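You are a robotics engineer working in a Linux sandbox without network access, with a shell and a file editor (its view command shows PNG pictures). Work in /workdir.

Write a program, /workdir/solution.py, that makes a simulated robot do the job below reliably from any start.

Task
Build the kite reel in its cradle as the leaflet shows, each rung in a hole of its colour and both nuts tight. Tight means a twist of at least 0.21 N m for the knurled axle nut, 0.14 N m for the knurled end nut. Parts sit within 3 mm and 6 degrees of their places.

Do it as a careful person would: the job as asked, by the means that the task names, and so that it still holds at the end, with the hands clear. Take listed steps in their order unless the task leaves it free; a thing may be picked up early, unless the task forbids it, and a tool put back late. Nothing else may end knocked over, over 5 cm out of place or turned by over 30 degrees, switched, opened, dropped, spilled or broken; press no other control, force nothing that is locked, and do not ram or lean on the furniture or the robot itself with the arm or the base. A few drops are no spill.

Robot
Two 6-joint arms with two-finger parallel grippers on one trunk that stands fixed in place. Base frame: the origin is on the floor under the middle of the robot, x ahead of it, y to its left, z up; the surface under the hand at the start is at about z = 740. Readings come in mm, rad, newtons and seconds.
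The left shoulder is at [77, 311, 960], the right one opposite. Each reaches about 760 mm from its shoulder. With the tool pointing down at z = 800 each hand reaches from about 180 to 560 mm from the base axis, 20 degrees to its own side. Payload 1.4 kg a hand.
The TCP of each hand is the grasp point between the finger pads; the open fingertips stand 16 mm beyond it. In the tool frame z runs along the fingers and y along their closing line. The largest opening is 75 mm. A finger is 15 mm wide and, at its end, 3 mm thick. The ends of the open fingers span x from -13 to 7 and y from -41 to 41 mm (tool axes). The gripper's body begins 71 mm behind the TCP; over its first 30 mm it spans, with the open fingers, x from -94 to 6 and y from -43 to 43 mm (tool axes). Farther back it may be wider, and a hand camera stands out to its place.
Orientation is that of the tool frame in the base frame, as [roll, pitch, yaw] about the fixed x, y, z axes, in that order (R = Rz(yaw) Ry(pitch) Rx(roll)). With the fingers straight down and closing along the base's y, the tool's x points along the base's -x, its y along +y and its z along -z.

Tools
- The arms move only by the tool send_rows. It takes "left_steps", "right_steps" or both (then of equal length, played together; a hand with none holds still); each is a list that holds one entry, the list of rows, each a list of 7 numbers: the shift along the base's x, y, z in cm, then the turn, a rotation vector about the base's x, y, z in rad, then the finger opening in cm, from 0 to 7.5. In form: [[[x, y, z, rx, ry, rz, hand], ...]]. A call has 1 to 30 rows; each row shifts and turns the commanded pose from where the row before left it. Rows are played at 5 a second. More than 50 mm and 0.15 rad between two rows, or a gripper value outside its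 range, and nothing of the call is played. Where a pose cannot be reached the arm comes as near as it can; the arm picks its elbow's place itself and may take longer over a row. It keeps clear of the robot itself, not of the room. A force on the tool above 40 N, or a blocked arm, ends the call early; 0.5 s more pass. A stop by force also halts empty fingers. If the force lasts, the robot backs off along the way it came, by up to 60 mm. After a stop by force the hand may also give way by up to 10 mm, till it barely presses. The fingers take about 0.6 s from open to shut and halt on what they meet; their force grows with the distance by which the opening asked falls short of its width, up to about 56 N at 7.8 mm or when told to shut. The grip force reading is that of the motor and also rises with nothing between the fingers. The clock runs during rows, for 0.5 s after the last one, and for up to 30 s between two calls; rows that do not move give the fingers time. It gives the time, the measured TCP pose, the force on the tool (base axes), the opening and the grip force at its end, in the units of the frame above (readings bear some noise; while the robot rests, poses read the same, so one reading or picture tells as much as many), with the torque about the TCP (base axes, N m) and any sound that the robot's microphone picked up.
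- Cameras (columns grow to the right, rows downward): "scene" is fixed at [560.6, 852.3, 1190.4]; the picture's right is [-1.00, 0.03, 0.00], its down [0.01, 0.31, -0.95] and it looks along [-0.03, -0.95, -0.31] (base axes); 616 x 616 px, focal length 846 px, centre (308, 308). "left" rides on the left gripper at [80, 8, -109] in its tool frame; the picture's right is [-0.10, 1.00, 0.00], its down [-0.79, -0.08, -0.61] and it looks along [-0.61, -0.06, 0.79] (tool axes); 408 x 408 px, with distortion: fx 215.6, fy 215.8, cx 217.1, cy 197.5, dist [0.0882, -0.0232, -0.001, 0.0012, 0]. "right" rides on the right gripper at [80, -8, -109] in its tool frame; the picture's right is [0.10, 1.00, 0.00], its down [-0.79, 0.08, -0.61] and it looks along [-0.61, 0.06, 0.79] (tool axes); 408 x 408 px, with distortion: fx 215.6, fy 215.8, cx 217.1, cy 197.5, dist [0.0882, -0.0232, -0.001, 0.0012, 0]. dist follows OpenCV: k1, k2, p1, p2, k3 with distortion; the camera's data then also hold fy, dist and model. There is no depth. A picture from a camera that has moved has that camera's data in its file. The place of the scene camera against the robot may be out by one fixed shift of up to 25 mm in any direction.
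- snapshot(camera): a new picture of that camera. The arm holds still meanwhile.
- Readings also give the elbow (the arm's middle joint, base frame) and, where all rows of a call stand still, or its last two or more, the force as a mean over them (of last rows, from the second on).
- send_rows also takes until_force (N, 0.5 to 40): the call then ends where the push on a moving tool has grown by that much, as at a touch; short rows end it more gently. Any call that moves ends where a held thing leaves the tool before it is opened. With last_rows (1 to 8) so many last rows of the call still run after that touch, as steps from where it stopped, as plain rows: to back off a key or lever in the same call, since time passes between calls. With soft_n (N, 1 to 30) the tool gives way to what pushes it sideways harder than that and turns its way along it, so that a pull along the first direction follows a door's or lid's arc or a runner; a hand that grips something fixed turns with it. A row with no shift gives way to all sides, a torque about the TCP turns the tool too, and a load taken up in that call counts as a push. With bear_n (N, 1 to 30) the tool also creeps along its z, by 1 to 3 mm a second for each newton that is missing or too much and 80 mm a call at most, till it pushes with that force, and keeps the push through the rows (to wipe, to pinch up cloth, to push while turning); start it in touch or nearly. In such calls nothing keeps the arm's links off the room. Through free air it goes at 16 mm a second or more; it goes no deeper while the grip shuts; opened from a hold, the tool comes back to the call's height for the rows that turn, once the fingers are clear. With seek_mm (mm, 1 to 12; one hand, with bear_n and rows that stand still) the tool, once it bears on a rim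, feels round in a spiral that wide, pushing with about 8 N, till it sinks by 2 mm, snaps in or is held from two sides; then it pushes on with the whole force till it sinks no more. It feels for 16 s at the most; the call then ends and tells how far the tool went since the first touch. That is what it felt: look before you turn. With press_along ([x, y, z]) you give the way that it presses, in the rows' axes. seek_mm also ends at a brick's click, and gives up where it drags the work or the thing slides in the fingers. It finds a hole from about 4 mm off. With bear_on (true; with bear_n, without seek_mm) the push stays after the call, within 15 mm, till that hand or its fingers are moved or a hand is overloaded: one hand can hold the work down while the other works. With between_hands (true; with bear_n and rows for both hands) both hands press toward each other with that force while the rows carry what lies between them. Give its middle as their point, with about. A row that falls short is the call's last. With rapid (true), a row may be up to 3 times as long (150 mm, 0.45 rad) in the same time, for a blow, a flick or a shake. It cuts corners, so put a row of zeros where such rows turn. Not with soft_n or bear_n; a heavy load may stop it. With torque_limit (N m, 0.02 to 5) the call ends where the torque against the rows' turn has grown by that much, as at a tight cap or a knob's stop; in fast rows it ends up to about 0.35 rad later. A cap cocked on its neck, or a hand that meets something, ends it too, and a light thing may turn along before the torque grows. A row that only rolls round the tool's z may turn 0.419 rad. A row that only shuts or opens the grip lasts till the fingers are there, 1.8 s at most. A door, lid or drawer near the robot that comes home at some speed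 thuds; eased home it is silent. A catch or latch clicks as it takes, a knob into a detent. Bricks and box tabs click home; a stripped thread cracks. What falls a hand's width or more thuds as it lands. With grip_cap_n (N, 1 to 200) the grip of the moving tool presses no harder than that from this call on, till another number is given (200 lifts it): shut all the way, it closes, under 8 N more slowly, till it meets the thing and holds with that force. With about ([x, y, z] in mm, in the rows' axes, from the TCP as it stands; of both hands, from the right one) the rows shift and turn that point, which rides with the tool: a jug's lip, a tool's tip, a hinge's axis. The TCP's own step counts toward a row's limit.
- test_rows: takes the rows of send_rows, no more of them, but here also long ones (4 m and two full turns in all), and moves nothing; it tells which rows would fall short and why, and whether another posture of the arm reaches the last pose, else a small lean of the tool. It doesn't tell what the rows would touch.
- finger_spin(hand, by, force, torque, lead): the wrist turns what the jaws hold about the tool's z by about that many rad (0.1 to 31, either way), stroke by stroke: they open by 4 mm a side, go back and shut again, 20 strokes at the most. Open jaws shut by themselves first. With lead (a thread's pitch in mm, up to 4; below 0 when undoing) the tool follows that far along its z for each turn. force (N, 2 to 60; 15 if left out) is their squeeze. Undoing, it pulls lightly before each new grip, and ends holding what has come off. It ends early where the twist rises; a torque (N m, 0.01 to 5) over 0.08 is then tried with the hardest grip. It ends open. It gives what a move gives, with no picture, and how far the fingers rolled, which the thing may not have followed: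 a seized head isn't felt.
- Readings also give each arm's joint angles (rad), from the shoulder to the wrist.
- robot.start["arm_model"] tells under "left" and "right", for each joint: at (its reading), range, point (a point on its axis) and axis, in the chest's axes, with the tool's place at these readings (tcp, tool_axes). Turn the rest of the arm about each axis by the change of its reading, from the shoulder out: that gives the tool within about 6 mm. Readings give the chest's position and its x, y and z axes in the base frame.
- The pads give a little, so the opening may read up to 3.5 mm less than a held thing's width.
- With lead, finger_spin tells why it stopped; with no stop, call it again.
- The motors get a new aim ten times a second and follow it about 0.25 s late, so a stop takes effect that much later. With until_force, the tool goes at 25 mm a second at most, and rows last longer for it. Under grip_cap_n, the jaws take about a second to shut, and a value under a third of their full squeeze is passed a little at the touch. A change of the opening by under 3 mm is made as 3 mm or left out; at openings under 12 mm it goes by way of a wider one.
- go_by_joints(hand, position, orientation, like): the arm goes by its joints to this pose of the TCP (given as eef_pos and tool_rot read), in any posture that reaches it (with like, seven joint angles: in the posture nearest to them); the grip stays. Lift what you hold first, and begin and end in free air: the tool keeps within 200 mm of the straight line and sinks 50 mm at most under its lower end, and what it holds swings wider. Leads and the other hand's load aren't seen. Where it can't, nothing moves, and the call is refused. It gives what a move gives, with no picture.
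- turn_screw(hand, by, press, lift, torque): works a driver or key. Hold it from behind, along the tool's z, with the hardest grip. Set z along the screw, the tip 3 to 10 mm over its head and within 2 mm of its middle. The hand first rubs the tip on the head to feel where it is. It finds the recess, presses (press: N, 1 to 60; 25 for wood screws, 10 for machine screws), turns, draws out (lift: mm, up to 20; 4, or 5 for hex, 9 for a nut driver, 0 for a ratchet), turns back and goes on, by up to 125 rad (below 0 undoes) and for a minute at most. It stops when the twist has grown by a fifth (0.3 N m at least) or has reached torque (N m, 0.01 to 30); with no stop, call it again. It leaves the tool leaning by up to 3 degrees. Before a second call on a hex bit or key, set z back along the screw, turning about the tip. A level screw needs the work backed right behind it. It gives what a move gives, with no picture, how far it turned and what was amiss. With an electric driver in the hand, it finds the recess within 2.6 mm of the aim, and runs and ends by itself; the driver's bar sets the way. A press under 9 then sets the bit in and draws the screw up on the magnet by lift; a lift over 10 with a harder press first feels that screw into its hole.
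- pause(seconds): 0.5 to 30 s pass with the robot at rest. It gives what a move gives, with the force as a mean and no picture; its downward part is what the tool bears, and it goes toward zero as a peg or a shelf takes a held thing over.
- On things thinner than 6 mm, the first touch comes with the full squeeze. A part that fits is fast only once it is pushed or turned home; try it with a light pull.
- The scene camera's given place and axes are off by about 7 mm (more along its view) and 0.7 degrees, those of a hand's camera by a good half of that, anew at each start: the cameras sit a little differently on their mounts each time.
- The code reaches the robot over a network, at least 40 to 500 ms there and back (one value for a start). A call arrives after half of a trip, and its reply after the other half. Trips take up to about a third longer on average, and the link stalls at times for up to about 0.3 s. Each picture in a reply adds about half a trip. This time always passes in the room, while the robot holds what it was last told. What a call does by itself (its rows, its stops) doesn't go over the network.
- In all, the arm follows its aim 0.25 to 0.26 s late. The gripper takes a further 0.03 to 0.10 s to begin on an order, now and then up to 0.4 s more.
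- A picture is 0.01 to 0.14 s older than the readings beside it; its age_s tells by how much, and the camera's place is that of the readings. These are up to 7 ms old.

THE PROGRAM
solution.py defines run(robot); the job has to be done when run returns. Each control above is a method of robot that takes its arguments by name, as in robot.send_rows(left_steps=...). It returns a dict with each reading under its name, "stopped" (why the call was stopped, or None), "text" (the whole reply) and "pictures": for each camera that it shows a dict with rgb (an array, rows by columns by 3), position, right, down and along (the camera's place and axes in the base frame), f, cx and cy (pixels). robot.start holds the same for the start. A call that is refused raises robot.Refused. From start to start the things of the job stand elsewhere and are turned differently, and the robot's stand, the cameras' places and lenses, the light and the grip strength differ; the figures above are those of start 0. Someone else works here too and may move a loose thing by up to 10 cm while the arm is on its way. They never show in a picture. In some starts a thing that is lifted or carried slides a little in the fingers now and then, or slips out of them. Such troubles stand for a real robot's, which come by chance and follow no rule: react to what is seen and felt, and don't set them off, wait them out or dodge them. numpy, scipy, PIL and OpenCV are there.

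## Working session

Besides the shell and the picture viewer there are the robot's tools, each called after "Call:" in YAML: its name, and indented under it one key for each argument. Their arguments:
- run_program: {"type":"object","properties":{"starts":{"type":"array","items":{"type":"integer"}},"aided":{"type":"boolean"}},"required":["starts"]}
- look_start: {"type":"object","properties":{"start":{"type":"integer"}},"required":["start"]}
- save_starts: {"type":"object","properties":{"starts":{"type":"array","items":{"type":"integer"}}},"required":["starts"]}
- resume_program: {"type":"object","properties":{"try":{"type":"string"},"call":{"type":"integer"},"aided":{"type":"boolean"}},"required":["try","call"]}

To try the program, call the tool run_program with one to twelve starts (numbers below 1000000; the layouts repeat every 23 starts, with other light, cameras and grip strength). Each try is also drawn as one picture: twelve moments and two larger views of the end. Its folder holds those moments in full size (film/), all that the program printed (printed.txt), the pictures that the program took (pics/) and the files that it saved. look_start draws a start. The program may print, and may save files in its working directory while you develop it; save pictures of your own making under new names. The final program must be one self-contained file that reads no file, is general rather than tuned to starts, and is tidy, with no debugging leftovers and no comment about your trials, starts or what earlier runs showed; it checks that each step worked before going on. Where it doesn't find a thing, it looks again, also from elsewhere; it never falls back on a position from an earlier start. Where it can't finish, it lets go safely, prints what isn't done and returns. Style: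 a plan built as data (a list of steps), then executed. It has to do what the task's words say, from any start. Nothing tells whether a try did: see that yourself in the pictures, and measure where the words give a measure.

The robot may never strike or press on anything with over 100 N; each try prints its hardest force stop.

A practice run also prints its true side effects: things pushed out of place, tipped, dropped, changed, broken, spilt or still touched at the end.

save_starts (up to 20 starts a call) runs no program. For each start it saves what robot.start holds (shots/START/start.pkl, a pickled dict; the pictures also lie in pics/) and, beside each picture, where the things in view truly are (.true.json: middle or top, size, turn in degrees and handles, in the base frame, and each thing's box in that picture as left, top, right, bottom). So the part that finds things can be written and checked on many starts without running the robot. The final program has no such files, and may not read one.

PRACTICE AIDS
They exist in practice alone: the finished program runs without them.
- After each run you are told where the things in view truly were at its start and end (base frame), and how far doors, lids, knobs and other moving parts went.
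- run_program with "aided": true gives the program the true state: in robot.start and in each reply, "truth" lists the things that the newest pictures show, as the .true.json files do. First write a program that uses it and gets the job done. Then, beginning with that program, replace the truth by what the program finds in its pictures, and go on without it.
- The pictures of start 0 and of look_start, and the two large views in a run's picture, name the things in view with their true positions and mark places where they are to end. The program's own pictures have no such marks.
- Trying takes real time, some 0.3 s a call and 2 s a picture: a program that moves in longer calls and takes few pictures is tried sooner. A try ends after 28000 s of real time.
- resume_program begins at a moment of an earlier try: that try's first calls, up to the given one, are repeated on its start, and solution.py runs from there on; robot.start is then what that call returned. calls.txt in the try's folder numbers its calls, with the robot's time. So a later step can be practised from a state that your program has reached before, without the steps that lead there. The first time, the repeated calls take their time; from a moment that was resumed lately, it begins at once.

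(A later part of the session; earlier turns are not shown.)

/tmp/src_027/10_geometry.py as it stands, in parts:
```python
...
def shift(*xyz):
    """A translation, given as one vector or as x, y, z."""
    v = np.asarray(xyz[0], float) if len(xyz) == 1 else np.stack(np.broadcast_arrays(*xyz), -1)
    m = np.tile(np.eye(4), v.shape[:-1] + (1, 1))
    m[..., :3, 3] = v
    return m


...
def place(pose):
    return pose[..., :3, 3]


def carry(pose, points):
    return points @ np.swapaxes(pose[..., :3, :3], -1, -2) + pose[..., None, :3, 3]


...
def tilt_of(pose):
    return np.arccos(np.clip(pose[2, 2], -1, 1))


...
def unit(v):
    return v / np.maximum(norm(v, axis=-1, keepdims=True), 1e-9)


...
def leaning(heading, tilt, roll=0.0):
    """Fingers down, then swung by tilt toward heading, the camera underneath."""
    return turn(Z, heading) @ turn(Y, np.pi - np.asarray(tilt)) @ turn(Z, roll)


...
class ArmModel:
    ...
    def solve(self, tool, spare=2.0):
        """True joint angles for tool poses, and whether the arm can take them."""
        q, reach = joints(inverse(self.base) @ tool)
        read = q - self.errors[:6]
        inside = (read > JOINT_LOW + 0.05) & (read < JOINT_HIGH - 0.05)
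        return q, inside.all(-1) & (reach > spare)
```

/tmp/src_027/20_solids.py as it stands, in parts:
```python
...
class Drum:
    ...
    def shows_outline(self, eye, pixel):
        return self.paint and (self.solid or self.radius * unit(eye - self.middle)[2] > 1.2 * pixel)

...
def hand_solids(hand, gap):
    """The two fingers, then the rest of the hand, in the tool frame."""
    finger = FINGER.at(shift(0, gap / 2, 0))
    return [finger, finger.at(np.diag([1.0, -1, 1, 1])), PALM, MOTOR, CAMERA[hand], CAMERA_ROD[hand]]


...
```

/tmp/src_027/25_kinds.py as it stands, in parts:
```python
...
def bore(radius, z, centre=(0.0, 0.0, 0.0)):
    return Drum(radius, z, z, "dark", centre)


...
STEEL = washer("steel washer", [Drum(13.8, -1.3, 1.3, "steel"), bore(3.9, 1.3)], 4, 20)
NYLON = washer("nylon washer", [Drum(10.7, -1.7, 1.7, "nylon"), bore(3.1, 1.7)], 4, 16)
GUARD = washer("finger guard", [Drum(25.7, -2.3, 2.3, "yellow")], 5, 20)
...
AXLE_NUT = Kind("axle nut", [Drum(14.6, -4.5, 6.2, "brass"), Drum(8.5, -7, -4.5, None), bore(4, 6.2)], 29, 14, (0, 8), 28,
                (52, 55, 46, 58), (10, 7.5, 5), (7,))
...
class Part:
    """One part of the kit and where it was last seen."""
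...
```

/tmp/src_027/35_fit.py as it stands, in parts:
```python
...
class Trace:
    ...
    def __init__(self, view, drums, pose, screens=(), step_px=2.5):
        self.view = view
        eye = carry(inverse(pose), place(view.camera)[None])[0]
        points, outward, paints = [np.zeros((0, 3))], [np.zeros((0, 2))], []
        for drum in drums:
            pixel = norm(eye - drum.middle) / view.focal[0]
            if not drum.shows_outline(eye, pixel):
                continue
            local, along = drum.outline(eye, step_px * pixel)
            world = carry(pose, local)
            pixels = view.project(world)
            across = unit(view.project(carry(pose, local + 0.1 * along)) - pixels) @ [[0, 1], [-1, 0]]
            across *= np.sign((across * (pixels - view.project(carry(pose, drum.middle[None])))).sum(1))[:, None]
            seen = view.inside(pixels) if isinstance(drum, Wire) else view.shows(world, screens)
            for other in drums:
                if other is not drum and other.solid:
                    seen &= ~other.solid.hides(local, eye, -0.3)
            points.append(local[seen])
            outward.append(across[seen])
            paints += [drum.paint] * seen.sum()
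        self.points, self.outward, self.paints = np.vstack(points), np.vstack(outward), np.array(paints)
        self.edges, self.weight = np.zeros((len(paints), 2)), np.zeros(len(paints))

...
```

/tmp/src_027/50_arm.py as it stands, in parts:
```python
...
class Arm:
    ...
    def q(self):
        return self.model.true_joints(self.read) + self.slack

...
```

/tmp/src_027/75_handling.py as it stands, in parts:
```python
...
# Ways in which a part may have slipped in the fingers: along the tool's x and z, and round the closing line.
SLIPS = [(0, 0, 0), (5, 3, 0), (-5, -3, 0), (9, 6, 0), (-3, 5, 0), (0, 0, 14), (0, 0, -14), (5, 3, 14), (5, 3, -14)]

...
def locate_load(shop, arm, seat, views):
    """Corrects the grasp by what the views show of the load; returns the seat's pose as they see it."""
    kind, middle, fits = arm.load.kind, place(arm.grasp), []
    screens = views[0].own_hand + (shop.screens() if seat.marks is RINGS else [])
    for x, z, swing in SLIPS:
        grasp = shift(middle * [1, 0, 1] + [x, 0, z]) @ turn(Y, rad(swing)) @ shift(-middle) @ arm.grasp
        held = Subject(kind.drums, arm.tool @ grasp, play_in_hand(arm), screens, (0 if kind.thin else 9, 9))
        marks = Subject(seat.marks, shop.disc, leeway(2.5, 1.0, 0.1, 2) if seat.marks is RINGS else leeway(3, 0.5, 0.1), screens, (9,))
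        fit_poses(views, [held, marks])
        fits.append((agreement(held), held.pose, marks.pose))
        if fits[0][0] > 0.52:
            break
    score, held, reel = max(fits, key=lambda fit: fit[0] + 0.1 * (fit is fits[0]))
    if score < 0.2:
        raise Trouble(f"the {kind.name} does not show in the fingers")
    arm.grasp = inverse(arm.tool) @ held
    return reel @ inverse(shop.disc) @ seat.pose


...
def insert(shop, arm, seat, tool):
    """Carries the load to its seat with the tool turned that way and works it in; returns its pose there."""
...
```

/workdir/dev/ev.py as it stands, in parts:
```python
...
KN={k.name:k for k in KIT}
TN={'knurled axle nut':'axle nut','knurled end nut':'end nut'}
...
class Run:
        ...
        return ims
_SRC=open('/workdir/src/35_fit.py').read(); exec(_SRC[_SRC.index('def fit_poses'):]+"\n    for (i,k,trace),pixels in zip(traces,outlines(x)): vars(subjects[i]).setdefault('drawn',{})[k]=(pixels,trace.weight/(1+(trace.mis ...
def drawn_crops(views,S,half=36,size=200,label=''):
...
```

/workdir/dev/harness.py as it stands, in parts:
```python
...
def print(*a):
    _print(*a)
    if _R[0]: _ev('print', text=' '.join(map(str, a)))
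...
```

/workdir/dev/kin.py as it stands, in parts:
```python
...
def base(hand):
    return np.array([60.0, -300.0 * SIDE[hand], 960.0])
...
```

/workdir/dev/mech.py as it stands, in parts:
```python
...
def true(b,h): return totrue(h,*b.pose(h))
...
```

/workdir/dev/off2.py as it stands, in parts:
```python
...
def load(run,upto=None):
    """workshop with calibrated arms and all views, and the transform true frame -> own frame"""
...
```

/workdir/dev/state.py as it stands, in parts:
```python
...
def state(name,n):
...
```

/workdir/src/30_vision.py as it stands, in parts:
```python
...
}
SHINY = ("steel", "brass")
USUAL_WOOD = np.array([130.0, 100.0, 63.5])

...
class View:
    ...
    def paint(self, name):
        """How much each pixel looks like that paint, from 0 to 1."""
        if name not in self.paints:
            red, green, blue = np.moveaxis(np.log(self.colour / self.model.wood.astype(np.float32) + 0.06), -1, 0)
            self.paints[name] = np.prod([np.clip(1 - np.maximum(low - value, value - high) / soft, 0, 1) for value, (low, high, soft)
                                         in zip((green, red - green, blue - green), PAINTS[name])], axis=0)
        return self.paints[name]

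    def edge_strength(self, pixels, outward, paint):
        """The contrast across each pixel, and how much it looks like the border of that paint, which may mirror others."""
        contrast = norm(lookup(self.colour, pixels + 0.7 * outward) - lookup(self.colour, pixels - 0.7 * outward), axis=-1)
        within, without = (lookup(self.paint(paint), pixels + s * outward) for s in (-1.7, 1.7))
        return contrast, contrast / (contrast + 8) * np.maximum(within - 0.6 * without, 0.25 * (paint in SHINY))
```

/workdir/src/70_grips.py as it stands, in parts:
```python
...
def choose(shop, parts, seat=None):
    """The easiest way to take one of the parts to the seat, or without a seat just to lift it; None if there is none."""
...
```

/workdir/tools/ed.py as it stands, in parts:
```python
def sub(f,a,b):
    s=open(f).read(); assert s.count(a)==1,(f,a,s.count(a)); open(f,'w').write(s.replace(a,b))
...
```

View /tmp/m.png

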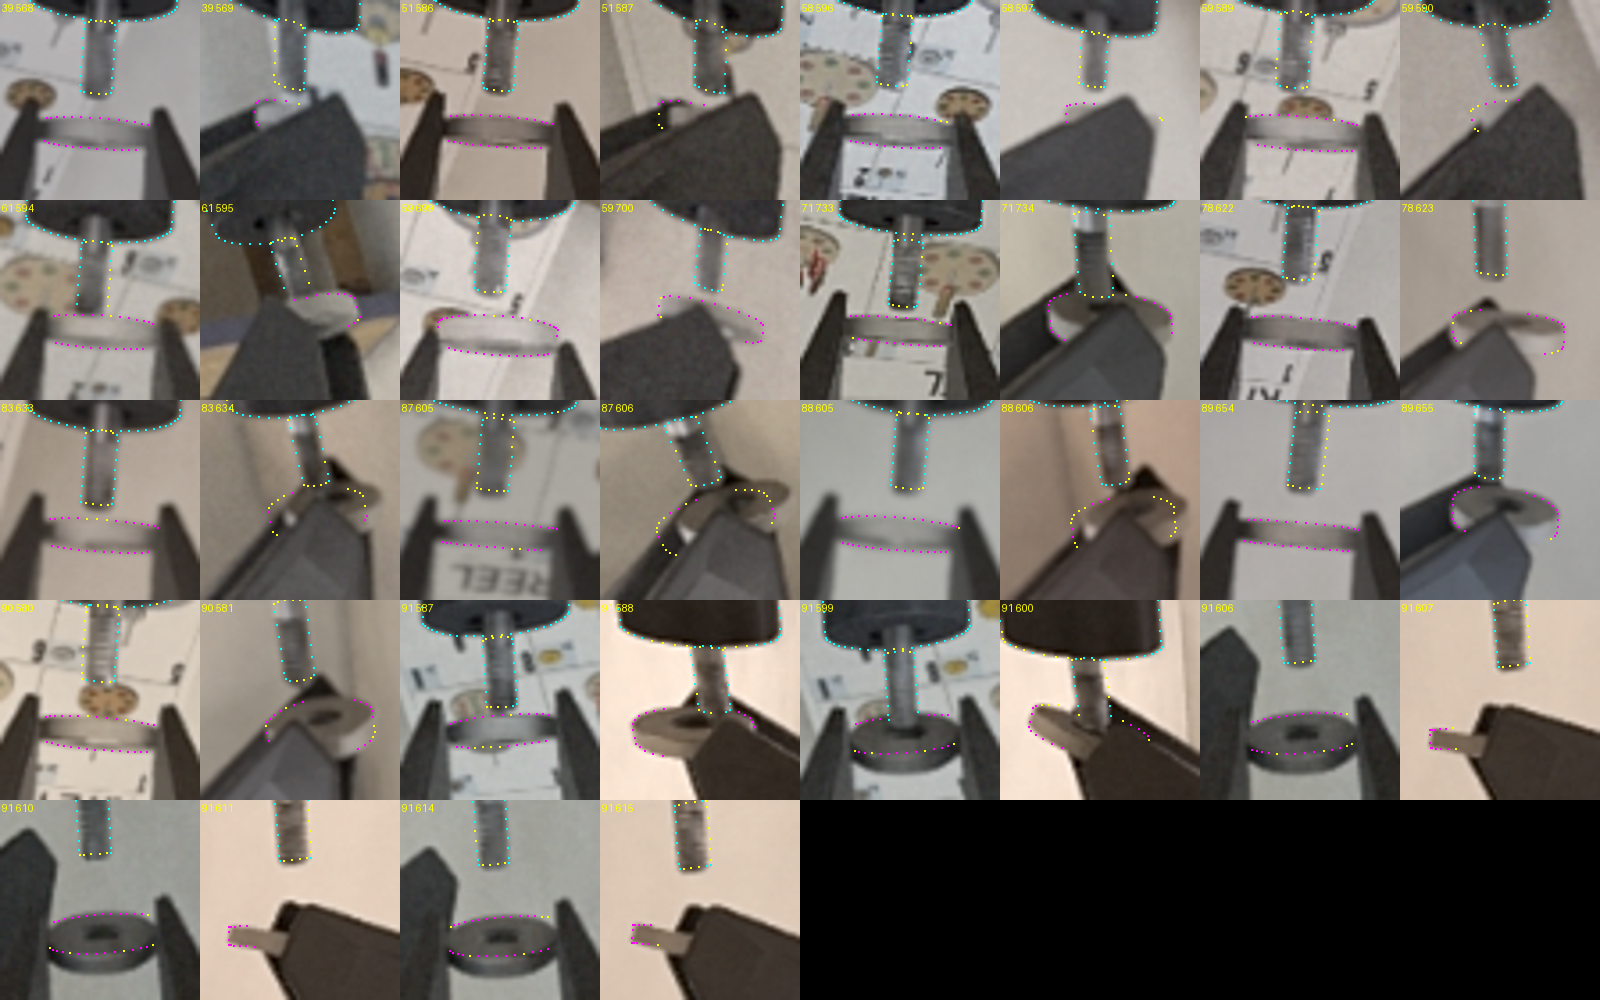

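```bash
cd /workdir; python - <<'E'
import sys; sys.path.insert(0,'tools')
from ed import *
sub('src/30_vision.py','SHINY = ("steel", "brass")\n','# How much any edge counts as the border of a paint that mirrors its surroundings or takes on their tint.\nBORROWED = {"steel": 0.25, "brass": 0.25, "grey": 0.6}\n')
sub('src/30_vision.py','0.25 * (paint in SHINY))','BORROWED.get(paint, 0))')
sub('src/30_vision.py','looks like the border of that paint, which may mirror others.','looks like the border of that paint.')
sub('src/20_solids.py','self.radius * unit(eye - self.middle)[2] > 1.2 * pixel','self.radius * abs(unit(eye - self.middle)[2]) > 1.2 * pixel')
E
for f in 0.4 0.7; do python dev/thin.py 'nylon washer' "NYLON.drums[0].paint='grey'; BORROWED['grey']=$f" | cut -c1-200; done;  python dev/thin.py 'nylon washer' "NYLON.drums[0].paint='grey'; NYLON.drums.append(bore(3.1,-1.7))" | cut -c1-200
```

```text
39  R(-2.8,-0.3,0.2) R(-4.0,-1.6,-0.1) | 0.78(0.66) n1 t1/1 (-1.4,-1.1,0.1) | 0.79(0.70) n1 t1/1 (-1.3,-2.2,0.4) | 0.79(0.31) n1 t1/2 (0.0,-3.5,-0.5) | 0.67(0.52) n1 t8/6 (0.3,-0.6,-0.5) | 0.67(0.53) 
51  R(-1.6,-0.3,0.6) R(-3.1,-0.4,0.5) | 0.71(0.58) n1 t0/1 (-3.3,-1.7,-0.0) | 0.75(0.54) n1 t1/1 (-0.8,-0.5,0.0)
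58  R(-2.3,-1.2,-0.3) R(-3.6,-1.1,-1.0) | 0.69(0.47) n1 t1/1 (0.2,-2.6,-1.1) | 0.67(0.64) n9 t4/6 (0.1,-2.4,3.5)
59  R(-2.6,-0.8,-0.5) R(-2.9,-0.7,-1.4) | 0.65(0.63) n1 t0/1 (-1.5,-3.7,0.6) | 0.63(0.68) n1 t0/1 (-0.9,-2.5,0.2)
61  R(-1.1,-0.9,0.6) R(-2.4,-1.7,-0.8) | 0.77(0.81) n1 t1/2 (1.6,-1.1,0.3) | 0.61(0.74) n1 t1/2 (-1.1,-4.0,0.4)
59  R(-4.6,0.4,-0.4) R(-4.9,0.1,-1.7) | 0.78(0.75) n1 t1/1 (-0.2,-2.6,-0.5) | 0.76(0.72) n1 t4/8 (0.0,-3.2,-0.9) | 0.66(0.64) n1 t2/5 (-0.2,-2.5,-0.3) | 0.78(0.47) n9 t18/16 (-0.3,-0.3,0.0) | 0.75(0.4
71  R(-1.8,0.8,0.5) R(-2.1,0.7,0.1) | 0.81(0.55) n1 t1/0 (-0.7,-0.2,-0.2)
78  R(-4.0,-1.3,-0.9) R(-4.8,-2.0,-1.9) | 0.76(0.46) n1 t0/1 (-0.3,-3.0,-0.5) | 0.73(0.49) n1 t0/1 (0.7,-2.9,0.1)
83  R(-3.7,-1.0,1.0) R(-5.2,-1.8,0.7) | 0.58(0.42) n1 t1/1 (-5.6,-3.7,1.5)
87  R(-3.7,-0.2,0.9) R(-3.6,-1.4,-1.1) | 0.68(0.46) n1 t0/1 (-1.4,-2.3,-0.9) | 0.69(0.50) n1 t0/1 (-0.7,-2.2,-0.2)
88  R(-2.2,-0.3,1.3) R(-2.8,-0.7,0.5) | 0.56(0.60) n1 t0/1 (-4.0,-1.4,0.1)
89  R(-3.7,-0.6,-0.2) R(-2.6,-0.6,-1.6) R(-1.9,-1.4,-1.2) | 0.83(0.51) n1 t1/1 (-2.5,-1.4,0.1) | 0.84(0.54) n1 t1/1 (-2.6,-1.6,0.0)
90  R(-2.9,1.5,0.3) R(-4.2,0.7,0.1) R(-4.5,0.0,-0.1) | 0.72(0.43) n9 t1/1 (-1.6,-0.7,-0.2) | 0.57(0.48) n1 t2/1 (-6.7,-3.4,0.8)
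91  R(-2.2,-0.2,0.9) R(-1.8,0.0,0.2) R(-1.8,0.1,1.3) | 0.74(0.28) n1 t1/0 (-1.0,0.5,0.2) | 0.68(0.17) n9 t17/30 (-2.2,0.4,-1.4) | 0.66(0.21) n1 t3/15 (-1.9,3.9,-2.4) | 0.59(0.20) n1 t4/17 (-1.8,4.6,-3
39  R(-2.7,-0.3,0.2) R(-3.7,-1.5,-0.2) | 0.79(0.66) n1 t1/1 (-1.4,-1.1,0.1) | 0.81(0.70) n1 t1/1 (-1.3,-2.2,0.4) | 0.80(0.31) n1 t1/2 (0.0,-3.5,-0.5) | 0.68(0.52) n1 t8/6 (0.2,-0.7,-0.5) | 0.66(0.53) 
51  R(-1.6,-0.3,0.6) R(-1.3,-0.2,-0.6) | 0.73(0.58) n1 t1/1 (-1.0,-0.6,-0.3) | 0.70(0.54) n1 t0/1 (-2.8,-1.5,0.2)
58  R(-2.3,-1.2,-0.3) R(-3.6,-1.1,-1.0) | 0.70(0.47) n1 t1/1 (0.4,-2.4,-1.1) | 0.69(0.64) n9 t4/6 (0.3,-2.2,3.5)
59  R(-2.6,-0.8,-0.5) R(-2.9,-0.7,-1.4) | 0.62(0.63) n1 t0/1 (-2.3,-4.3,0.7) | 0.65(0.68) n1 t1/1 (-3.5,-4.2,0.6)
61  R(-1.1,-0.9,0.6) R(-2.6,-1.8,-0.7) | 0.81(0.81) n1 t1/2 (1.6,-1.1,0.3) | 0.73(0.74) n1 t1/2 (-0.3,-3.4,0.2)
59  R(-4.6,0.4,-0.4) R(-5.0,0.1,-1.7) | 0.80(0.75) n1 t1/1 (-0.2,-2.6,-0.5) | 0.78(0.72) n1 t4/8 (0.0,-3.2,-0.9) | 0.73(0.64) n1 t2/5 (-0.3,-2.5,-0.2) | 0.52(0.47) n1 t5/16 (-3.1,-2.5,0.4) | 0.62(0.47
71  R(-1.8,0.8,0.5) R(-2.1,0.7,0.1) | 0.81(0.55) n1 t1/0 (-0.7,-0.2,-0.2)
78  R(-4.0,-1.3,-0.9) R(-4.0,-1.9,-2.3) | 0.79(0.46) n1 t1/1 (-0.2,-3.0,-0.5) | 0.82(0.49) n1 t0/1 (0.6,-2.9,0.1)
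83  R(-3.7,-1.0,0.9) R(-5.0,-1.7,0.7) | 0.76(0.42) n1 t0/1 (-0.6,-1.1,0.7)
87  R(-3.7,-0.2,0.9) R(-3.6,-1.5,-1.1) | 0.73(0.46) n1 t0/1 (-1.3,-2.2,-0.9) | 0.73(0.50) n1 t0/1 (-0.7,-2.2,-0.2)
88  R(-2.2,-0.3,1.3) R(-2.5,-0.6,0.5) | 0.83(0.60) n1 t0/1 (-1.5,-0.0,-0.2)
89  R(-3.7,-0.6,-0.2) R(-2.6,-0.6,-1.6) R(-1.9,-1.4,-1.2) | 0.85(0.51) n1 t1/1 (-2.5,-1.5,0.1) | 0.86(0.54) n1 t1/1 (-2.6,-1.6,0.0)
90  R(-2.9,1.5,0.3) R(-3.4,0.5,-0.3) R(-4.1,-0.0,-0.1) | 0.73(0.43) n1 t1/1 (-1.9,-0.9,-0.2) | 0.81(0.48) n1 t2/1 (-0.8,-0.9,0.1)
91  R(-2.2,-0.2,0.9) R(-1.8,0.0,0.2) R(-1.7,0.0,1.3) | 0.75(0.28) n1 t1/0 (-1.0,0.5,0.2) | 0.53(0.17) n1 t4/30 (-2.4,0.6,-1.1) | 0.56(0.21) n9 t2/15 (-2.1,4.2,-3.0) | 0.53(0.20) n1 t1/17 (-2.0,4.7,-3.
39  R(-2.7,-0.3,0.2) R(-3.8,-1.6,-0.1) | 0.79(0.66) n1 t1/1 (-1.4,-1.1,0.1) | 0.81(0.70) n1 t1/1 (-1.3,-2.2,0.4) | 0.80(0.31) n1 t1/2 (0.0,-3.5,-0.5) | 0.68(0.52) n1 t8/6 (0.3,-0.7,-0.5) | 0.66(0.53) 
51  R(-1.6,-0.3,0.6) R(-3.1,-0.3,0.5) | 0.72(0.58) n1 t0/1 (-3.3,-1.7,0.0) | 0.70(0.54) n1 t1/1 (-1.3,-0.6,0.0)
58  R(-2.3,-1.2,-0.3) R(-3.6,-1.1,-1.0) | 0.69(0.47) n1 t1/1 (0.0,-2.7,-1.1) | 0.49(0.64) n9 t6/6 (-0.5,-2.7,-0.8)
59  R(-2.6,-0.8,-0.5) R(-2.9,-0.7,-1.4) | 0.65(0.63) n1 t0/1 (-1.6,-3.8,0.6) | 0.60(0.68) n1 t0/1 (-2.5,-3.5,0.5)
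61  R(-1.1,-0.9,0.6) R(-2.5,-1.8,-0.7) | 0.81(0.81) n1 t1/2 (1.6,-1.2,0.3) | 0.63(0.74) n1 t1/2 (-2.4,-5.0,0.6)
59  R(-4.7,0.4,-0.4) R(-5.0,0.1,-1.7) | 0.81(0.75) n1 t1/1 (-0.1,-2.6,-0.5) | 0.79(0.72) n1 t4/8 (0.0,-3.2,-0.9) | 0.69(0.64) n1 t2/5 (-0.3,-2.5,-0.3) | 0.80(0.47) n9 t18/16 (-0.2,-0.3,0.0) | 0.76(0.4
71  R(-1.8,0.8,0.5) R(-2.1,0.7,0.1) | 0.78(0.55) n1 t1/0 (-0.8,-0.3,-0.2)
78  R(-4.0,-1.3,-0.9) R(-4.8,-2.0,-1.9) | 0.79(0.46) n1 t0/1 (-0.2,-3.0,-0.5) | 0.82(0.49) n1 t0/1 (0.6,-2.9,0.1)
83  R(-3.7,-1.0,0.9) R(-5.2,-1.8,0.7) | 0.76(0.42) n1 t1/1 (-0.6,-1.2,0.7)
87  R(-3.7,-0.2,0.8) R(-3.4,-1.5,-1.1) | 0.70(0.46) n1 t0/1 (-1.3,-2.3,-0.9) | 0.71(0.50) n1 t0/1 (-0.7,-2.2,-0.2)
88  R(-2.2,-0.3,1.3) R(-2.5,-0.6,0.4) | 0.79(0.60) n1 t0/1 (-1.5,-0.1,-0.2)
89  R(-3.7,-0.6,-0.2) R(-2.6,-0.6,-1.6) R(-1.9,-1.4,-1.2) | 0.80(0.51) n1 t1/1 (-2.4,-1.5,0.1) | 0.85(0.54) n1 t1/1 (-2.6,-1.6,0.0)
90  R(-2.9,1.5,0.3) R(-3.3,0.5,-0.3) R(-4.1,-0.0,-0.1) | 0.72(0.43) n1 t1/1 (-1.7,-0.8,-0.2) | 0.79(0.48) n1 t2/1 (-0.7,-0.9,0.1)
91  R(-2.2,-0.2,0.9) R(-1.8,0.0,0.2) R(-1.8,0.1,1.3) | 0.73(0.28) n1 t1/0 (-0.9,0.5,0.2) | 0.54(0.17) n1 t4/30 (-2.2,0.5,-1.1) | 0.55(0.21) n9 t2/15 (-2.1,4.2,-3.0) | 0.53(0.20) n1 t1/17 (-2.0,4.6,-4.
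```

View /tmp/m.png

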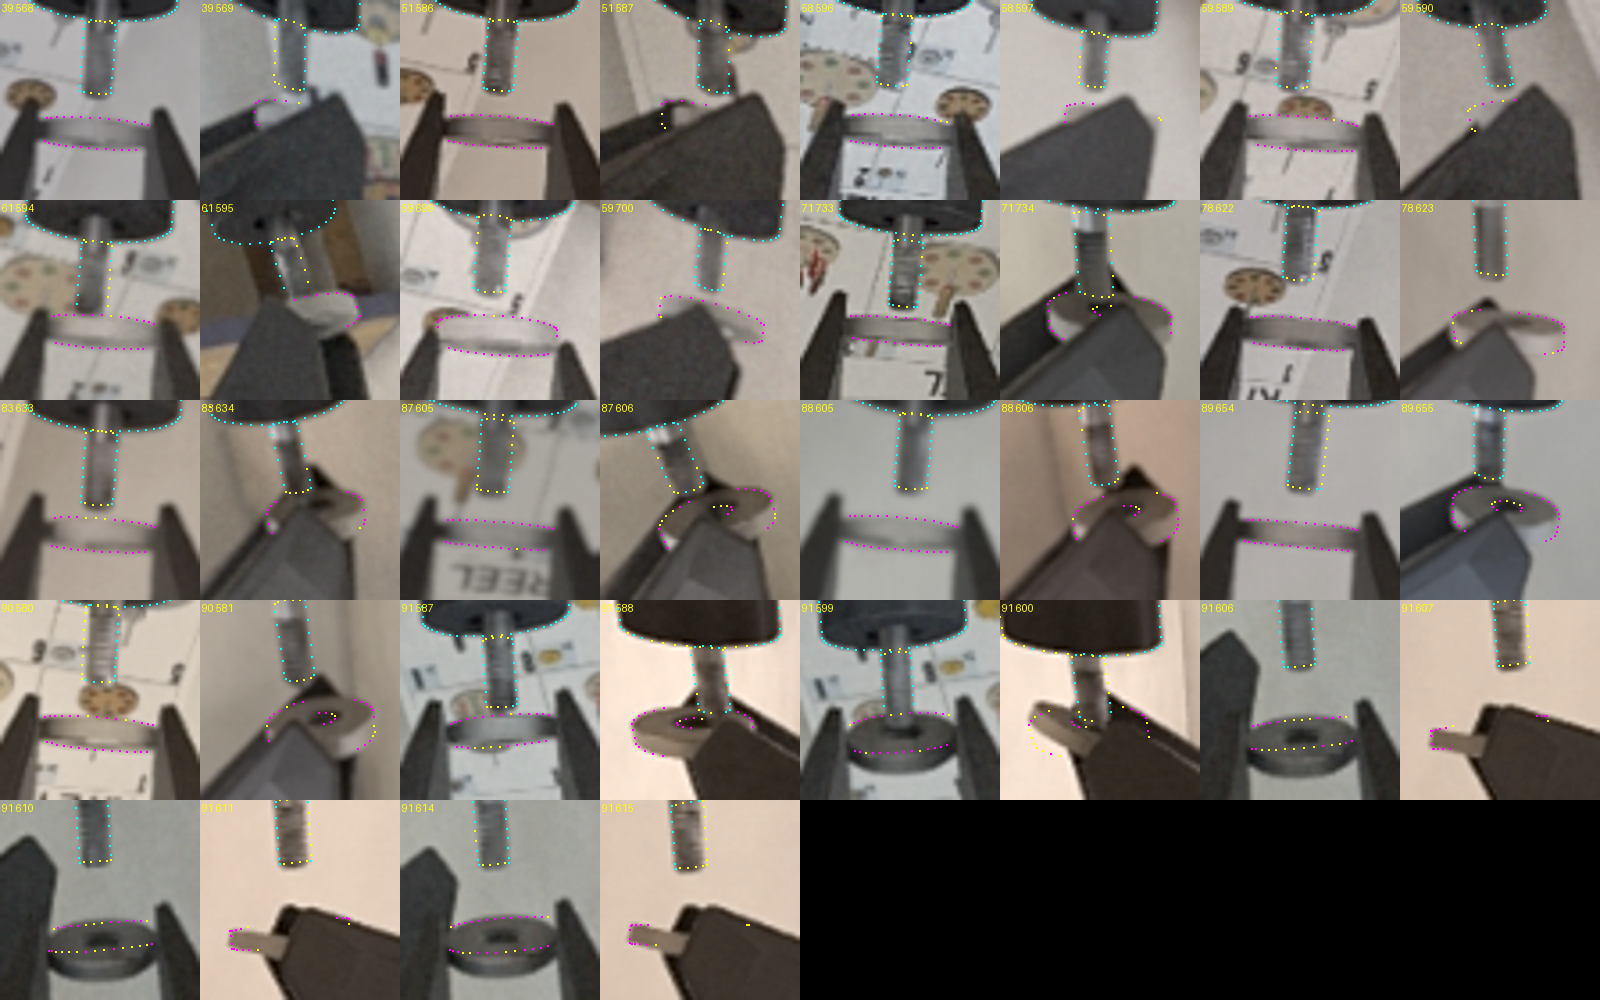

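```bash
cd /workdir; python - <<'E'
import sys; sys.path.insert(0,'tools')
from ed import *
sub('src/30_vision.py','"grey": 0.6}\n','"grey": 0.65}\n# What a paint looks like edge on and from below.\nSHADED = {"nylon": "grey"}\n')
sub('src/35_fit.py','paints += [drum.paint] * seen.sum()','paints += [SHADED.get(drum.paint, drum.paint) if unit(eye)[2] < 0.2 else drum.paint] * seen.sum()')
sub('src/25_kinds.py','bore(3.1, 1.7)]','bore(3.1, 1.7), bore(3.1, -1.7)]')
sub('src/75_handling.py','''SLIPS = [(0, 0, 0), (5, 3, 0), (-5, -3, 0), (9, 6, 0), (-3, 5, 0), (0, 0, 14), (0, 0, -14), (5, 3, 14), (5, 3, -14)]''',
'''SLIPS = [(0, 0, 0), (5, 3, 0), (-5, -3, 0), (9, 6, 0), (-3, 5, 0), *((x, z, swing) for x, z in ((0, 0), (4, 2.5)) for swing in (14, -14, 28, -28))]''')
sub('src/75_handling.py','if fits[0][0] > 0.52:','if fits[0][0] > (0.68 if kind.thin else 0.52):')
E
python dev/thin.py 'nylon washer' | tail -9; python dev/thin.py 'steel washer' | cut -c1-250; python dev/thin.py 'steel washer' 'SHADED["steel"]="grey"; STEEL.drums.append(bore(3.9,-1.3))' | cut -c1-250
```

```text
59  R(-4.6,0.4,-0.4) R(-4.9,0.1,-1.7) | 0.80(0.75) n1 t1/1 (-0.1,-2.5,-0.5) | 0.79(0.72) n1 t4/8 (0.1,-3.2,-0.9) | 0.72(0.64) n1 t2/5 (-0.2,-2.4,-0.2) | 0.79(0.47) n13 t18/16 (-0.2,-0.3,0.0) | 0.76(0.47) n1 t15/13 (1.3,-1.3,-0.1)
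71  R(-1.8,0.8,0.5) R(-2.1,0.7,0.1) | 0.78(0.55) n1 t1/0 (-0.8,-0.3,-0.2)
78  R(-4.0,-1.3,-0.9) R(-4.8,-2.0,-1.9) | 0.79(0.46) n1 t0/1 (-0.2,-3.0,-0.5) | 0.82(0.49) n1 t0/1 (0.6,-2.9,0.1)
83  R(-3.7,-1.0,1.0) R(-5.2,-1.8,0.7) | 0.76(0.42) n1 t0/1 (-0.6,-1.2,0.7)
87  R(-3.7,-0.2,0.9) R(-3.5,-1.5,-1.1) | 0.70(0.46) n1 t0/1 (-1.2,-2.2,-0.9) | 0.71(0.50) n1 t0/1 (-0.7,-2.2,-0.2)
88  R(-2.2,-0.3,1.4) R(-2.5,-0.6,0.5) | 0.80(0.60) n1 t0/1 (-1.5,-0.1,-0.2)
89  R(-3.7,-0.6,-0.2) R(-2.6,-0.6,-1.6) R(-2.0,-1.4,-1.2) | 0.80(0.51) n1 t1/1 (-2.5,-1.5,0.1) | 0.85(0.54) n1 t1/1 (-2.7,-1.6,0.0)
90  R(-2.9,1.5,0.3) R(-3.2,0.5,-0.3) R(-4.1,-0.0,-0.1) | 0.72(0.43) n1 t1/1 (-1.7,-0.8,-0.2) | 0.79(0.48) n1 t2/1 (-0.7,-0.9,0.1)
91  R(-2.2,-0.2,0.9) R(-1.8,0.1,0.2) R(-1.9,0.2,1.3) | 0.73(0.28) n1 t1/0 (-0.9,0.5,0.2) | 0.81(0.17) n13 t30/30 (-1.6,0.2,0.2) | 0.84(0.21) n1 t15/15 (-1.8,3.4,-0.6) | 0.84(0.20) n1 t17/17 (-1.7,3.7,-1.4) | 0.85(0.20) n1 t20/20 (-1.2,2.7,-0.5)
39  R(-1.7,1.0,0.1) R(-2.2,-0.3,2.7) R(-2.8,-1.3,3.1) | 0.67(0.62) n13 t13/1 (-0.7,-1.4,-1.0)
51  R(-2.0,2.0,0.3) R(-3.1,-0.9,0.6) | 0.78(0.77) n1 t2/1 (-0.7,-0.1,0.2)
58  R(-3.0,2.4,0.2) R(-4.4,1.1,-0.1) | 0.73(0.72) n1 t1/1 (-0.3,-1.5,0.1) | 0.70(0.70) n1 t1/2 (1.4,-0.6,-0.5)
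59  R(-2.5,-0.3,-0.3) R(-3.9,-0.6,-1.0) R(-3.2,-0.5,-1.0) | 0.80(0.80) n1 t1/2 (2.1,-0.5,-0.7)
61  R(-0.7,-2.6,1.7) R(-3.0,-0.9,1.4) R(-3.0,-0.6,2.2) | 0.71(0.70) n1 t2/1 (2.0,1.4,-1.6)
71  R(-2.5,0.3,0.2) R(-4.1,2.3,0.6) R(-3.6,2.3,0.3) | 0.77(0.79) n1 t1/2 (1.0,-0.6,-0.5)
73  R(2.0,-4.4,1.9) R(1.7,-3.3,1.2) R(1.0,-2.0,1.6) | 0.67(0.67) n13 t1/1 (2.0,0.8,-1.2)
78  R(-1.4,-0.2,-0.5) R(-3.2,0.2,-1.3) | 0.66(0.68) n13 t1/1 (0.5,-1.3,-1.4)
83  R(-1.3,1.1,-0.0) R(-3.7,0.3,1.0) R(-4.3,-0.7,1.2) | 0.67(0.67) n13 t3/3 (-0.4,-0.1,0.4) | 0.68(0.69) n13 t1/1 (1.5,-0.6,0.3)
87  R(-0.7,0.6,0.3) R(-1.5,-0.4,-0.5) | 0.63(0.63) n13 t1/1 (-0.6,-1.8,0.3)
88  R(0.6,0.5,-0.1) R(-0.4,-0.5,0.5) | 0.70(0.70) n1 t1/1 (0.8,-0.0,-0.0)
89  R(-0.5,-0.9,1.4) R(-1.2,-1.2,1.2) | 0.63(0.63) n13 t2/2 (0.4,0.0,0.4)
90  R(-2.8,0.1,0.3) R(-4.2,0.7,-0.3) | 0.72(0.75) n1 t1/2 (0.7,0.4,-0.3)
91  R(-1.6,-1.3,0.4) R(-2.1,-0.1,0.1) R(-1.7,0.1,0.5) | 0.59(0.58) n13 t0/2 (-0.5,0.7,-1.0) | 0.26(0.50) n13 t14/0 (33.2,54.2,135.9) | 0.30(0.53) n13 t5/0 (-2.1,1.2,107.1) | 0.28(0.60) n13 t1/0 (-1.4,1.6,110.8) NOSHOW | 0.11(0.60) n13 t4/0 (-5.0,2.3,
39  R(-1.7,1.0,0.1) R(-1.8,0.4,-0.6) R(-1.7,-0.2,-0.6) | 0.70(0.62) n1 t2/1 (-0.2,-0.9,-0.5)
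51  R(-2.0,2.0,0.3) R(-3.5,-0.8,0.5) | 0.81(0.77) n1 t2/1 (-0.8,-0.1,0.3)
58  R(-3.0,2.4,0.2) R(-4.0,1.3,-0.2) | 0.73(0.72) n1 t1/1 (-0.3,-1.5,0.1) | 0.71(0.70) n1 t1/2 (1.4,-0.6,-0.6)
59  R(-2.5,-0.3,-0.3) R(-3.6,-0.6,-1.1) R(-2.5,-0.4,-1.1) | 0.81(0.80) n1 t1/2 (2.5,-0.3,-0.8)
61  R(-0.7,-2.6,1.7) R(-2.6,-1.3,1.2) R(-2.5,-1.3,2.1) | 0.67(0.70) n13 t1/1 (-0.7,3.1,-1.3)
71  R(-2.5,0.3,0.2) R(-3.4,0.8,0.4) R(-3.6,0.7,0.3) | 0.78(0.79) n1 t1/2 (1.0,-0.6,-0.5)
73  R(2.0,-4.4,1.9) R(1.9,-3.6,1.2) R(1.9,-3.1,1.3) | 0.69(0.67) n1 t1/1 (2.5,0.7,-1.2)
78  R(-1.4,-0.2,-0.5) R(-0.2,0.3,-2.5) | 0.64(0.68) n13 t3/1 (1.9,-1.3,-2.2)
83  R(-1.3,1.1,-0.0) R(-4.2,0.1,0.9) R(-4.0,-0.7,1.2) | 0.68(0.67) n1 t2/3 (-0.4,-0.1,0.4) | 0.67(0.69) n13 t1/1 (1.4,-0.6,0.2)
87  R(-0.7,0.6,0.3) R(-1.6,-0.4,-0.5) | 0.64(0.63) n13 t1/1 (-0.6,-1.7,0.2)
88  R(0.6,0.5,-0.1) R(1.4,0.3,-0.7) | 0.68(0.70) n13 t1/1 (1.2,0.2,-0.1)
89  R(-0.5,-0.9,1.4) R(-1.1,-1.3,1.1) | 0.66(0.63) n13 t2/2 (0.6,-0.1,0.4)
90  R(-2.8,0.1,0.3) R(-2.3,1.0,-0.9) | 0.70(0.75) n1 t2/2 (0.8,0.6,-0.4)
91  R(-1.6,-1.3,0.4) R(0.3,-1.4,-0.9) R(0.9,-1.5,-0.5) | 0.71(0.58) n1 t3/2 (-0.1,0.3,-1.6) | 0.36(0.50) n13 t14/0 (36.3,52.6,136.4) | 0.50(0.53) n13 t11/0 (1.4,-0.3,107.3) | 0.35(0.60) n13 t4/0 (-1.1,1.3,111.8) | 0.23(0.60) n13 t3/0 (-1.0,0.2,133.8)
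```

View /tmp/m.png

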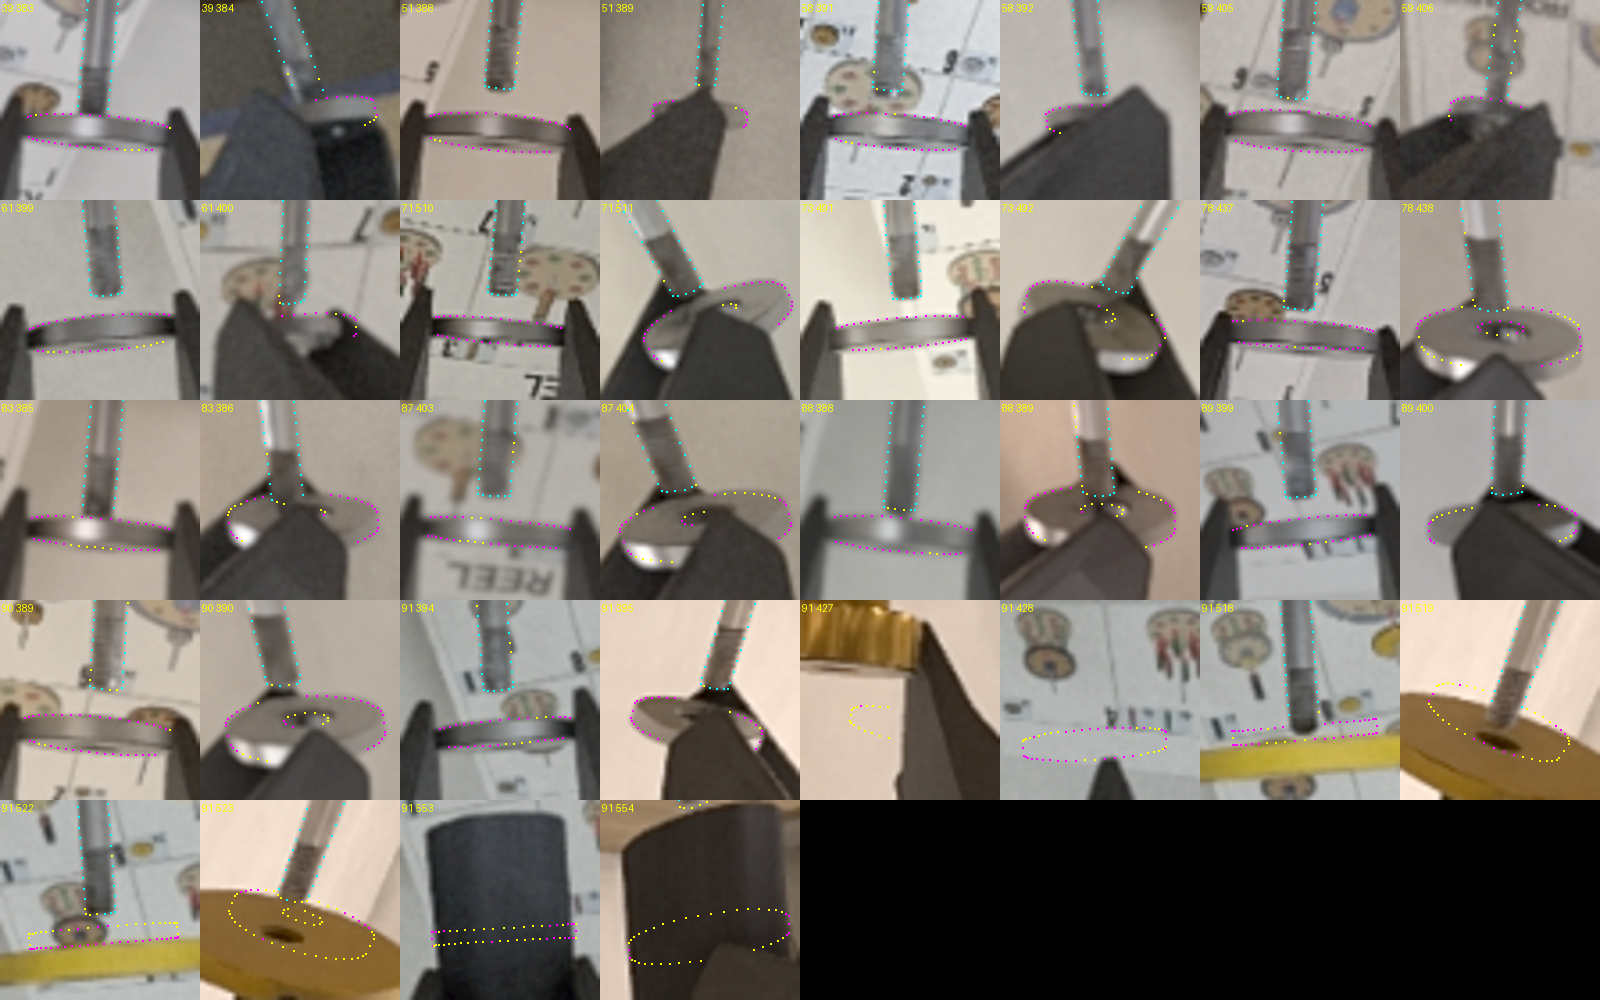

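```bash
cd /workdir; python - <<'E'
import sys; sys.path.insert(0,'tools')
from ed import *
sub('src/30_vision.py','SHADED = {"nylon": "grey"}','SHADED = {"nylon": "grey", "steel": "grey"}')
E
cut -c1-200 runs/027_start73/printed.txt; python dev/ev.py 027_start73 -1 -1;  python dev/ev.py 027_start73 10 11; python - <<'E'
__name__='x'; exec(open('/workdir/dev/state.py').read())
for name in ('027_start73','027_start80'):
  r=Run(name); last=None
  for n in sorted(r.vinfo):
    T=[(t['centre'],t.get('tilt')) for t in r.log[n][2].get('truth') or [] if t['name']=='knurled axle nut']
    if T and T!=last: print(n,T); last=T
  for e in r.ev:
    if e['what']=='drag': print('drag',e['n0'],e['n'],e['hand'],e['pull'],place(e['tools'][0]),place(e['tools'][-1]),np.degrees([np.pi-tilt_of(e['tools'][0]),np.pi-tilt_of(e['tools'][-1])]))
    if e['what']=='take' and e['name']=='axle nut': print('take',e['n0'],e['n'],e['hand'],e['grip'],e['gap'])
E
```

```text
Could not gather the far parts yet: the axle nut is not where it was left.
Could not gather the far parts yet: the axle nut is no longer where it was.
Could not fit the axle nut yet: no arm can bring the axle nut to its place.
Could not fit the axle nut yet: the axle nut does not sit in its place.
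Could not fit the axle nut yet: no axle nut is to be seen.
Could not fit the axle nut yet: no axle nut is to be seen.
Could not fit the axle nut yet: no axle nut is to be seen.
Stopped: 5 tries to fit the axle nut failed. Not done: fit the axle nut; tighten the axle nut; fit the finger guard; fit the rubber sleeve; fit the nylon washer; fit the end nut; tighten the end nut.
calls 845 cpu 103 last step 11
 STOCK@73[]
-1@73 gather the far parts: R0.56(1.1,0.0,-2.6) DRAG@80 !!find_again@83:Lost('the axle nut is not where it was left') !!bring_near@83:Lost('the axle nut is not where it was left') STOCK@109[] R0.24(-4.6,0.6,-2.2) !!drag@111:Lost('the axle nut is no longer where it was') !!bring_near@111:Lost('the axle nut is no longer where it was') STOCK@138[] R0.25(-4.6,1.1,-1.9) DRAG@144
10@473 steel washer: R0.52(2.0,-4.4,1.9) R0.61(1.7,-3.3,1.2) R0.60(1.0,-2.0,1.6) |l gap26.4| L0.67/0.82 m1.7 t1/1 e(2.0,0.7,-1.2) v8.9 v8.3 v0.6 W0.6 HOME S0.61(0.1,-0.3,-0.3) dz-0.3 t1
11@513 axle nut: R0.51(1.5,-2.2,-3.2) DRAG@521 STOCK@555[] R0.58(-3.4,0.5,-4.5) DRAG@561 R0.52(-3.0,-2.4,-3.7) R0.53(-0.2,-0.3,-7.0) R0.52(2.4,0.4,-7.0) |r gap28.0| L0.32/0.78 m1.9 t0/172 e(-2.9,-2.4,-2.6) L0.38/0.75 m1.8 t0/172 e(-2.9,-2.4,-3.6) L0.31/0.78 m3.4 t6/172 e(-3.8,-3.0,-2.4) L0.14/0.76 m5.8 t1/172 e(1.0,0.3,-10.6) L0.57/0.78 m6.0 t5/172 e(2.1,1.2,-2.4) L0.41/0.77 m5.1 t11/172 e(-4.4,-3.6,-2.0) L0.42/0.77 m1.6 t11/172 e(-2.3,-2.3,-1.0) L0.29/0.73 m5.1 t9/172 e(-5.2,-4.4,-5.8) L0.25/0.76 m2.8 t13/172 e(-1.9,-1.9,-6.1) L0.57/0.75 m0.7 t5/176 e(1.2,0.5,-2.5) L0.55/0.76 m1.5 t1/179 e(2.6,0.1,-2.1) v-1.2 W-1.2 HOME S0.33(1.3,0.1,1.8) dz-5.2 t1 NOTSIT S0.33(0.4,-1.1,3.6) dz-3.4 t2 NOTSIT STOCK@695['axle nut'] STOCK@769['axle nut'] STOCK@845['axle nut']
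4 [([748.0, -43.0, 747.0], 0)]
82 [([726.0, -46.0, 754.0], 90)]
146 [([710.0, -52.0, 747.0], 180)]
523 [([696.0, -58.0, 747.0], 180)]
564 [([691.0, -60.0, 747.0], 180)]
586 [([573.0, 54.0, 990.0], 172)]
590 [([570.0, 50.0, 992.0], 176)]
594 [([568.0, 51.0, 985.0], 179)]
608 [([570.0, 50.0, 876.0], 180)]
drag 73 80 right [-70.8 -19.    0. ] [758.4 -46.8 764.1] [691.9 -64.2 767.8] [70.  51.4]
drag 138 144 right [-49.  -14.5  -4.4] [737.4 -50.5 769.6] [690.5 -64.2 767. ] [65.  55.7]
drag 513 521 right [-55.  -19.5  -0.2] [718.5 -58.6 764. ] [665.4 -77.3 765.9] [65.  56.5]
drag 555 561 right [-40.6 -13.4   0.4] [702.3 -62.3 762.3] [663.4 -75.1 765. ] [65.  55.2]
take 569 582 right [[ 0.5  0.1 -0.8  7. ]
 [ 0.  -1.  -0.1  0.6]
 [-0.8  0.  -0.5 11. ]
 [ 0.   0.   0.   1. ]] 28.0
4 [([749.0, -50.0, 747.0], 0)]
78 [([746.0, -52.0, 747.0], 0)]
drag 71 76 right [-79.6 -38.    0. ] [753.8 -55.5 763.8] [678.3 -92.1 767. ] [60.  40.4]
```

```bash
cd /workdir; cat > /tmp/b.py <<'E'
__name__='x'; exec(open('/workdir/dev/state.py').read())
r,shop,step=state('027_start80',80); arm=shop.arms[0]; base=place(arm.model.base); print(base)
# farthest pinch of a nut on the bench for each roll
solids=hand_solids('right',36)
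C=np.vstack([s.corners for s in solids[2:]]); F=np.vstack([s.corners for s in solids[:2]]); Fs=hand_solids('right',28)[:2]
for roll in range(-60,61,15):
    best=None
    for t in range(50,86):
      for sway in (-15,-10,-5,0,5,10,15):
        T=leaning(rad(20+sway),rad(t),rad(roll))
        zf=carry(T,F)[:,2].min(); zc=carry(T,C)[:,2].min()
        z=740+max(0.5-zf,2-zc)
        # pad outlines: how far ahead does each pad reach below the nut's top (752)
        reach=[]
        for f in Fs:
            P=f.corners[[6,0,2,4]]; P=np.vstack([np.linspace(a,b,20) for a,b in zip(P,P[1:])]); W=carry(T,P); W=W[W[:,2]+z<752.5]
            reach.append((W[:,:2]@[np.cos(rad(20+sway)),np.sin(rad(20+sway))]).max() if len(W) else -99)
        lead=min(reach)
        if lead<-10: continue
        d=np.arange(650,790,1.0); tools=shift(base[0]+d*np.cos(rad(20)),base[1]+d*np.sin(rad(20)),z)@T
        ok=arm.model.solve(tools)[1]
        if ok.any() and (best is None or d[ok].max()+lead>best[0]): best=(d[ok].max()+lead,t,sway,z,lead)
    print(roll,best)
for d in range(670,740,5):
    p=Part(AXLE_NUT,shift(base[0]+d*np.cos(rad(20)),base[1]+d*np.sin(rad(20)),747)); shop.parts=[q for q in shop.parts if q.kind is not AXLE_NUT]+[p]
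    c=choose(shop,[p]); print(d,c and (round(c.cost,1),round(180-np.degrees(tilt_of(c.grip))),place(c.grip)))
E
python /tmp/b.py
```

```text
[  60.  -300.   960.2]
-60 None
-45 None
-30 None
-15 (np.float64(727.9206327087784), 59, 5, np.float64(762.9695562338326), np.float64(10.920632708778392))
0 (np.float64(726.0889669060062), 59, 0, np.float64(764.7956305066256), np.float64(10.088966906006213))
15 (np.float64(724.5130993099555), 57, -5, np.float64(760.9821438330915), np.float64(12.51309930995541))
30 None
45 None
60 None
670 (np.float64(7.3), 52, array([-4.5, -5.4, 11.9]))
675 (np.float64(11.0), 55, array([-4.5, -5.4, 14. ]))
680 (np.float64(17.1), 58, array([-4. , -5.7, 16. ]))
685 None
690 None
695 None
700 None
705 None
710 None
715 (np.float64(17.3), 58, array([-6.6, -2.4, 16. ]))
720 (np.float64(23.7), 58, array([-6.6, -2.4, 16. ]))
725 None
730 None
735 None
```

```bash
cd /workdir; cat > /tmp/c.py <<'E'
__name__='x'; exec(open('/workdir/dev/state.py').read())
for lay in range(23):
    T={}
    for c in ['scene','left','right']:
        for t in json.load(open(f'/workdir/shots/{lay}/pics/000_{c}.true.json'))['things']: T[(t['name'],tuple(t['centre']))]=t
    out=[]
    for t in T.values():
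        n=TN.get(t['name'],t['name'])
        if n in KN:
            c=np.array(t['centre'],float); d=min(norm(c[:2]-[60,300]),norm(c[:2]-[60,-300]))
            if d>675: out.append('%s%s d%.0f'%(n,c.astype(int),d))
    print(lay,'; '.join(out))
E
python /tmp/c.py
```

```text
0 finger guard[706 -87 757] d680
1 top cheek[ 729 -206  752] d676; axle nut[ 741 -347  747] d683
2 finger guard[753  61 757] d733; rubber sleeve[750 -96 775] d720
3 axle nut[706  36 747] d698
4 hub tube[702  28 765] d697; axle nut[748 -43 747] d734
5 
6 hub tube[700 -16 765] d700
7 hub tube[712 125 765] d675; rubber sleeve[758 342 775] d699
8 hub tube[748 316 765] d688; rubber sleeve[731 130 775] d692
9 rubber sleeve[802 204 775] d748
10 hub tube[768 139 765] d726
11 finger guard[740 197 757] d688; axle nut[749 -50 747] d733
12 
13 hub tube[725 129 765] d687; rubber sleeve[737  77 775] d713
14 finger guard[771 157 757] d725; rubber sleeve[ 745 -107  775] d712
15 top cheek[ 757 -238  752] d700
16 hub tube[727 159 765] d682
17 finger guard[751  50 757] d735; axle nut[764 -73 747] d740
18 hub tube[762 197 765] d710
19 rubber sleeve[698  19 775] d697
20 finger guard[795 166 757] d747
21 hub tube[ 729 -115  765] d694
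22 hub tube[730 134 765] d690
```

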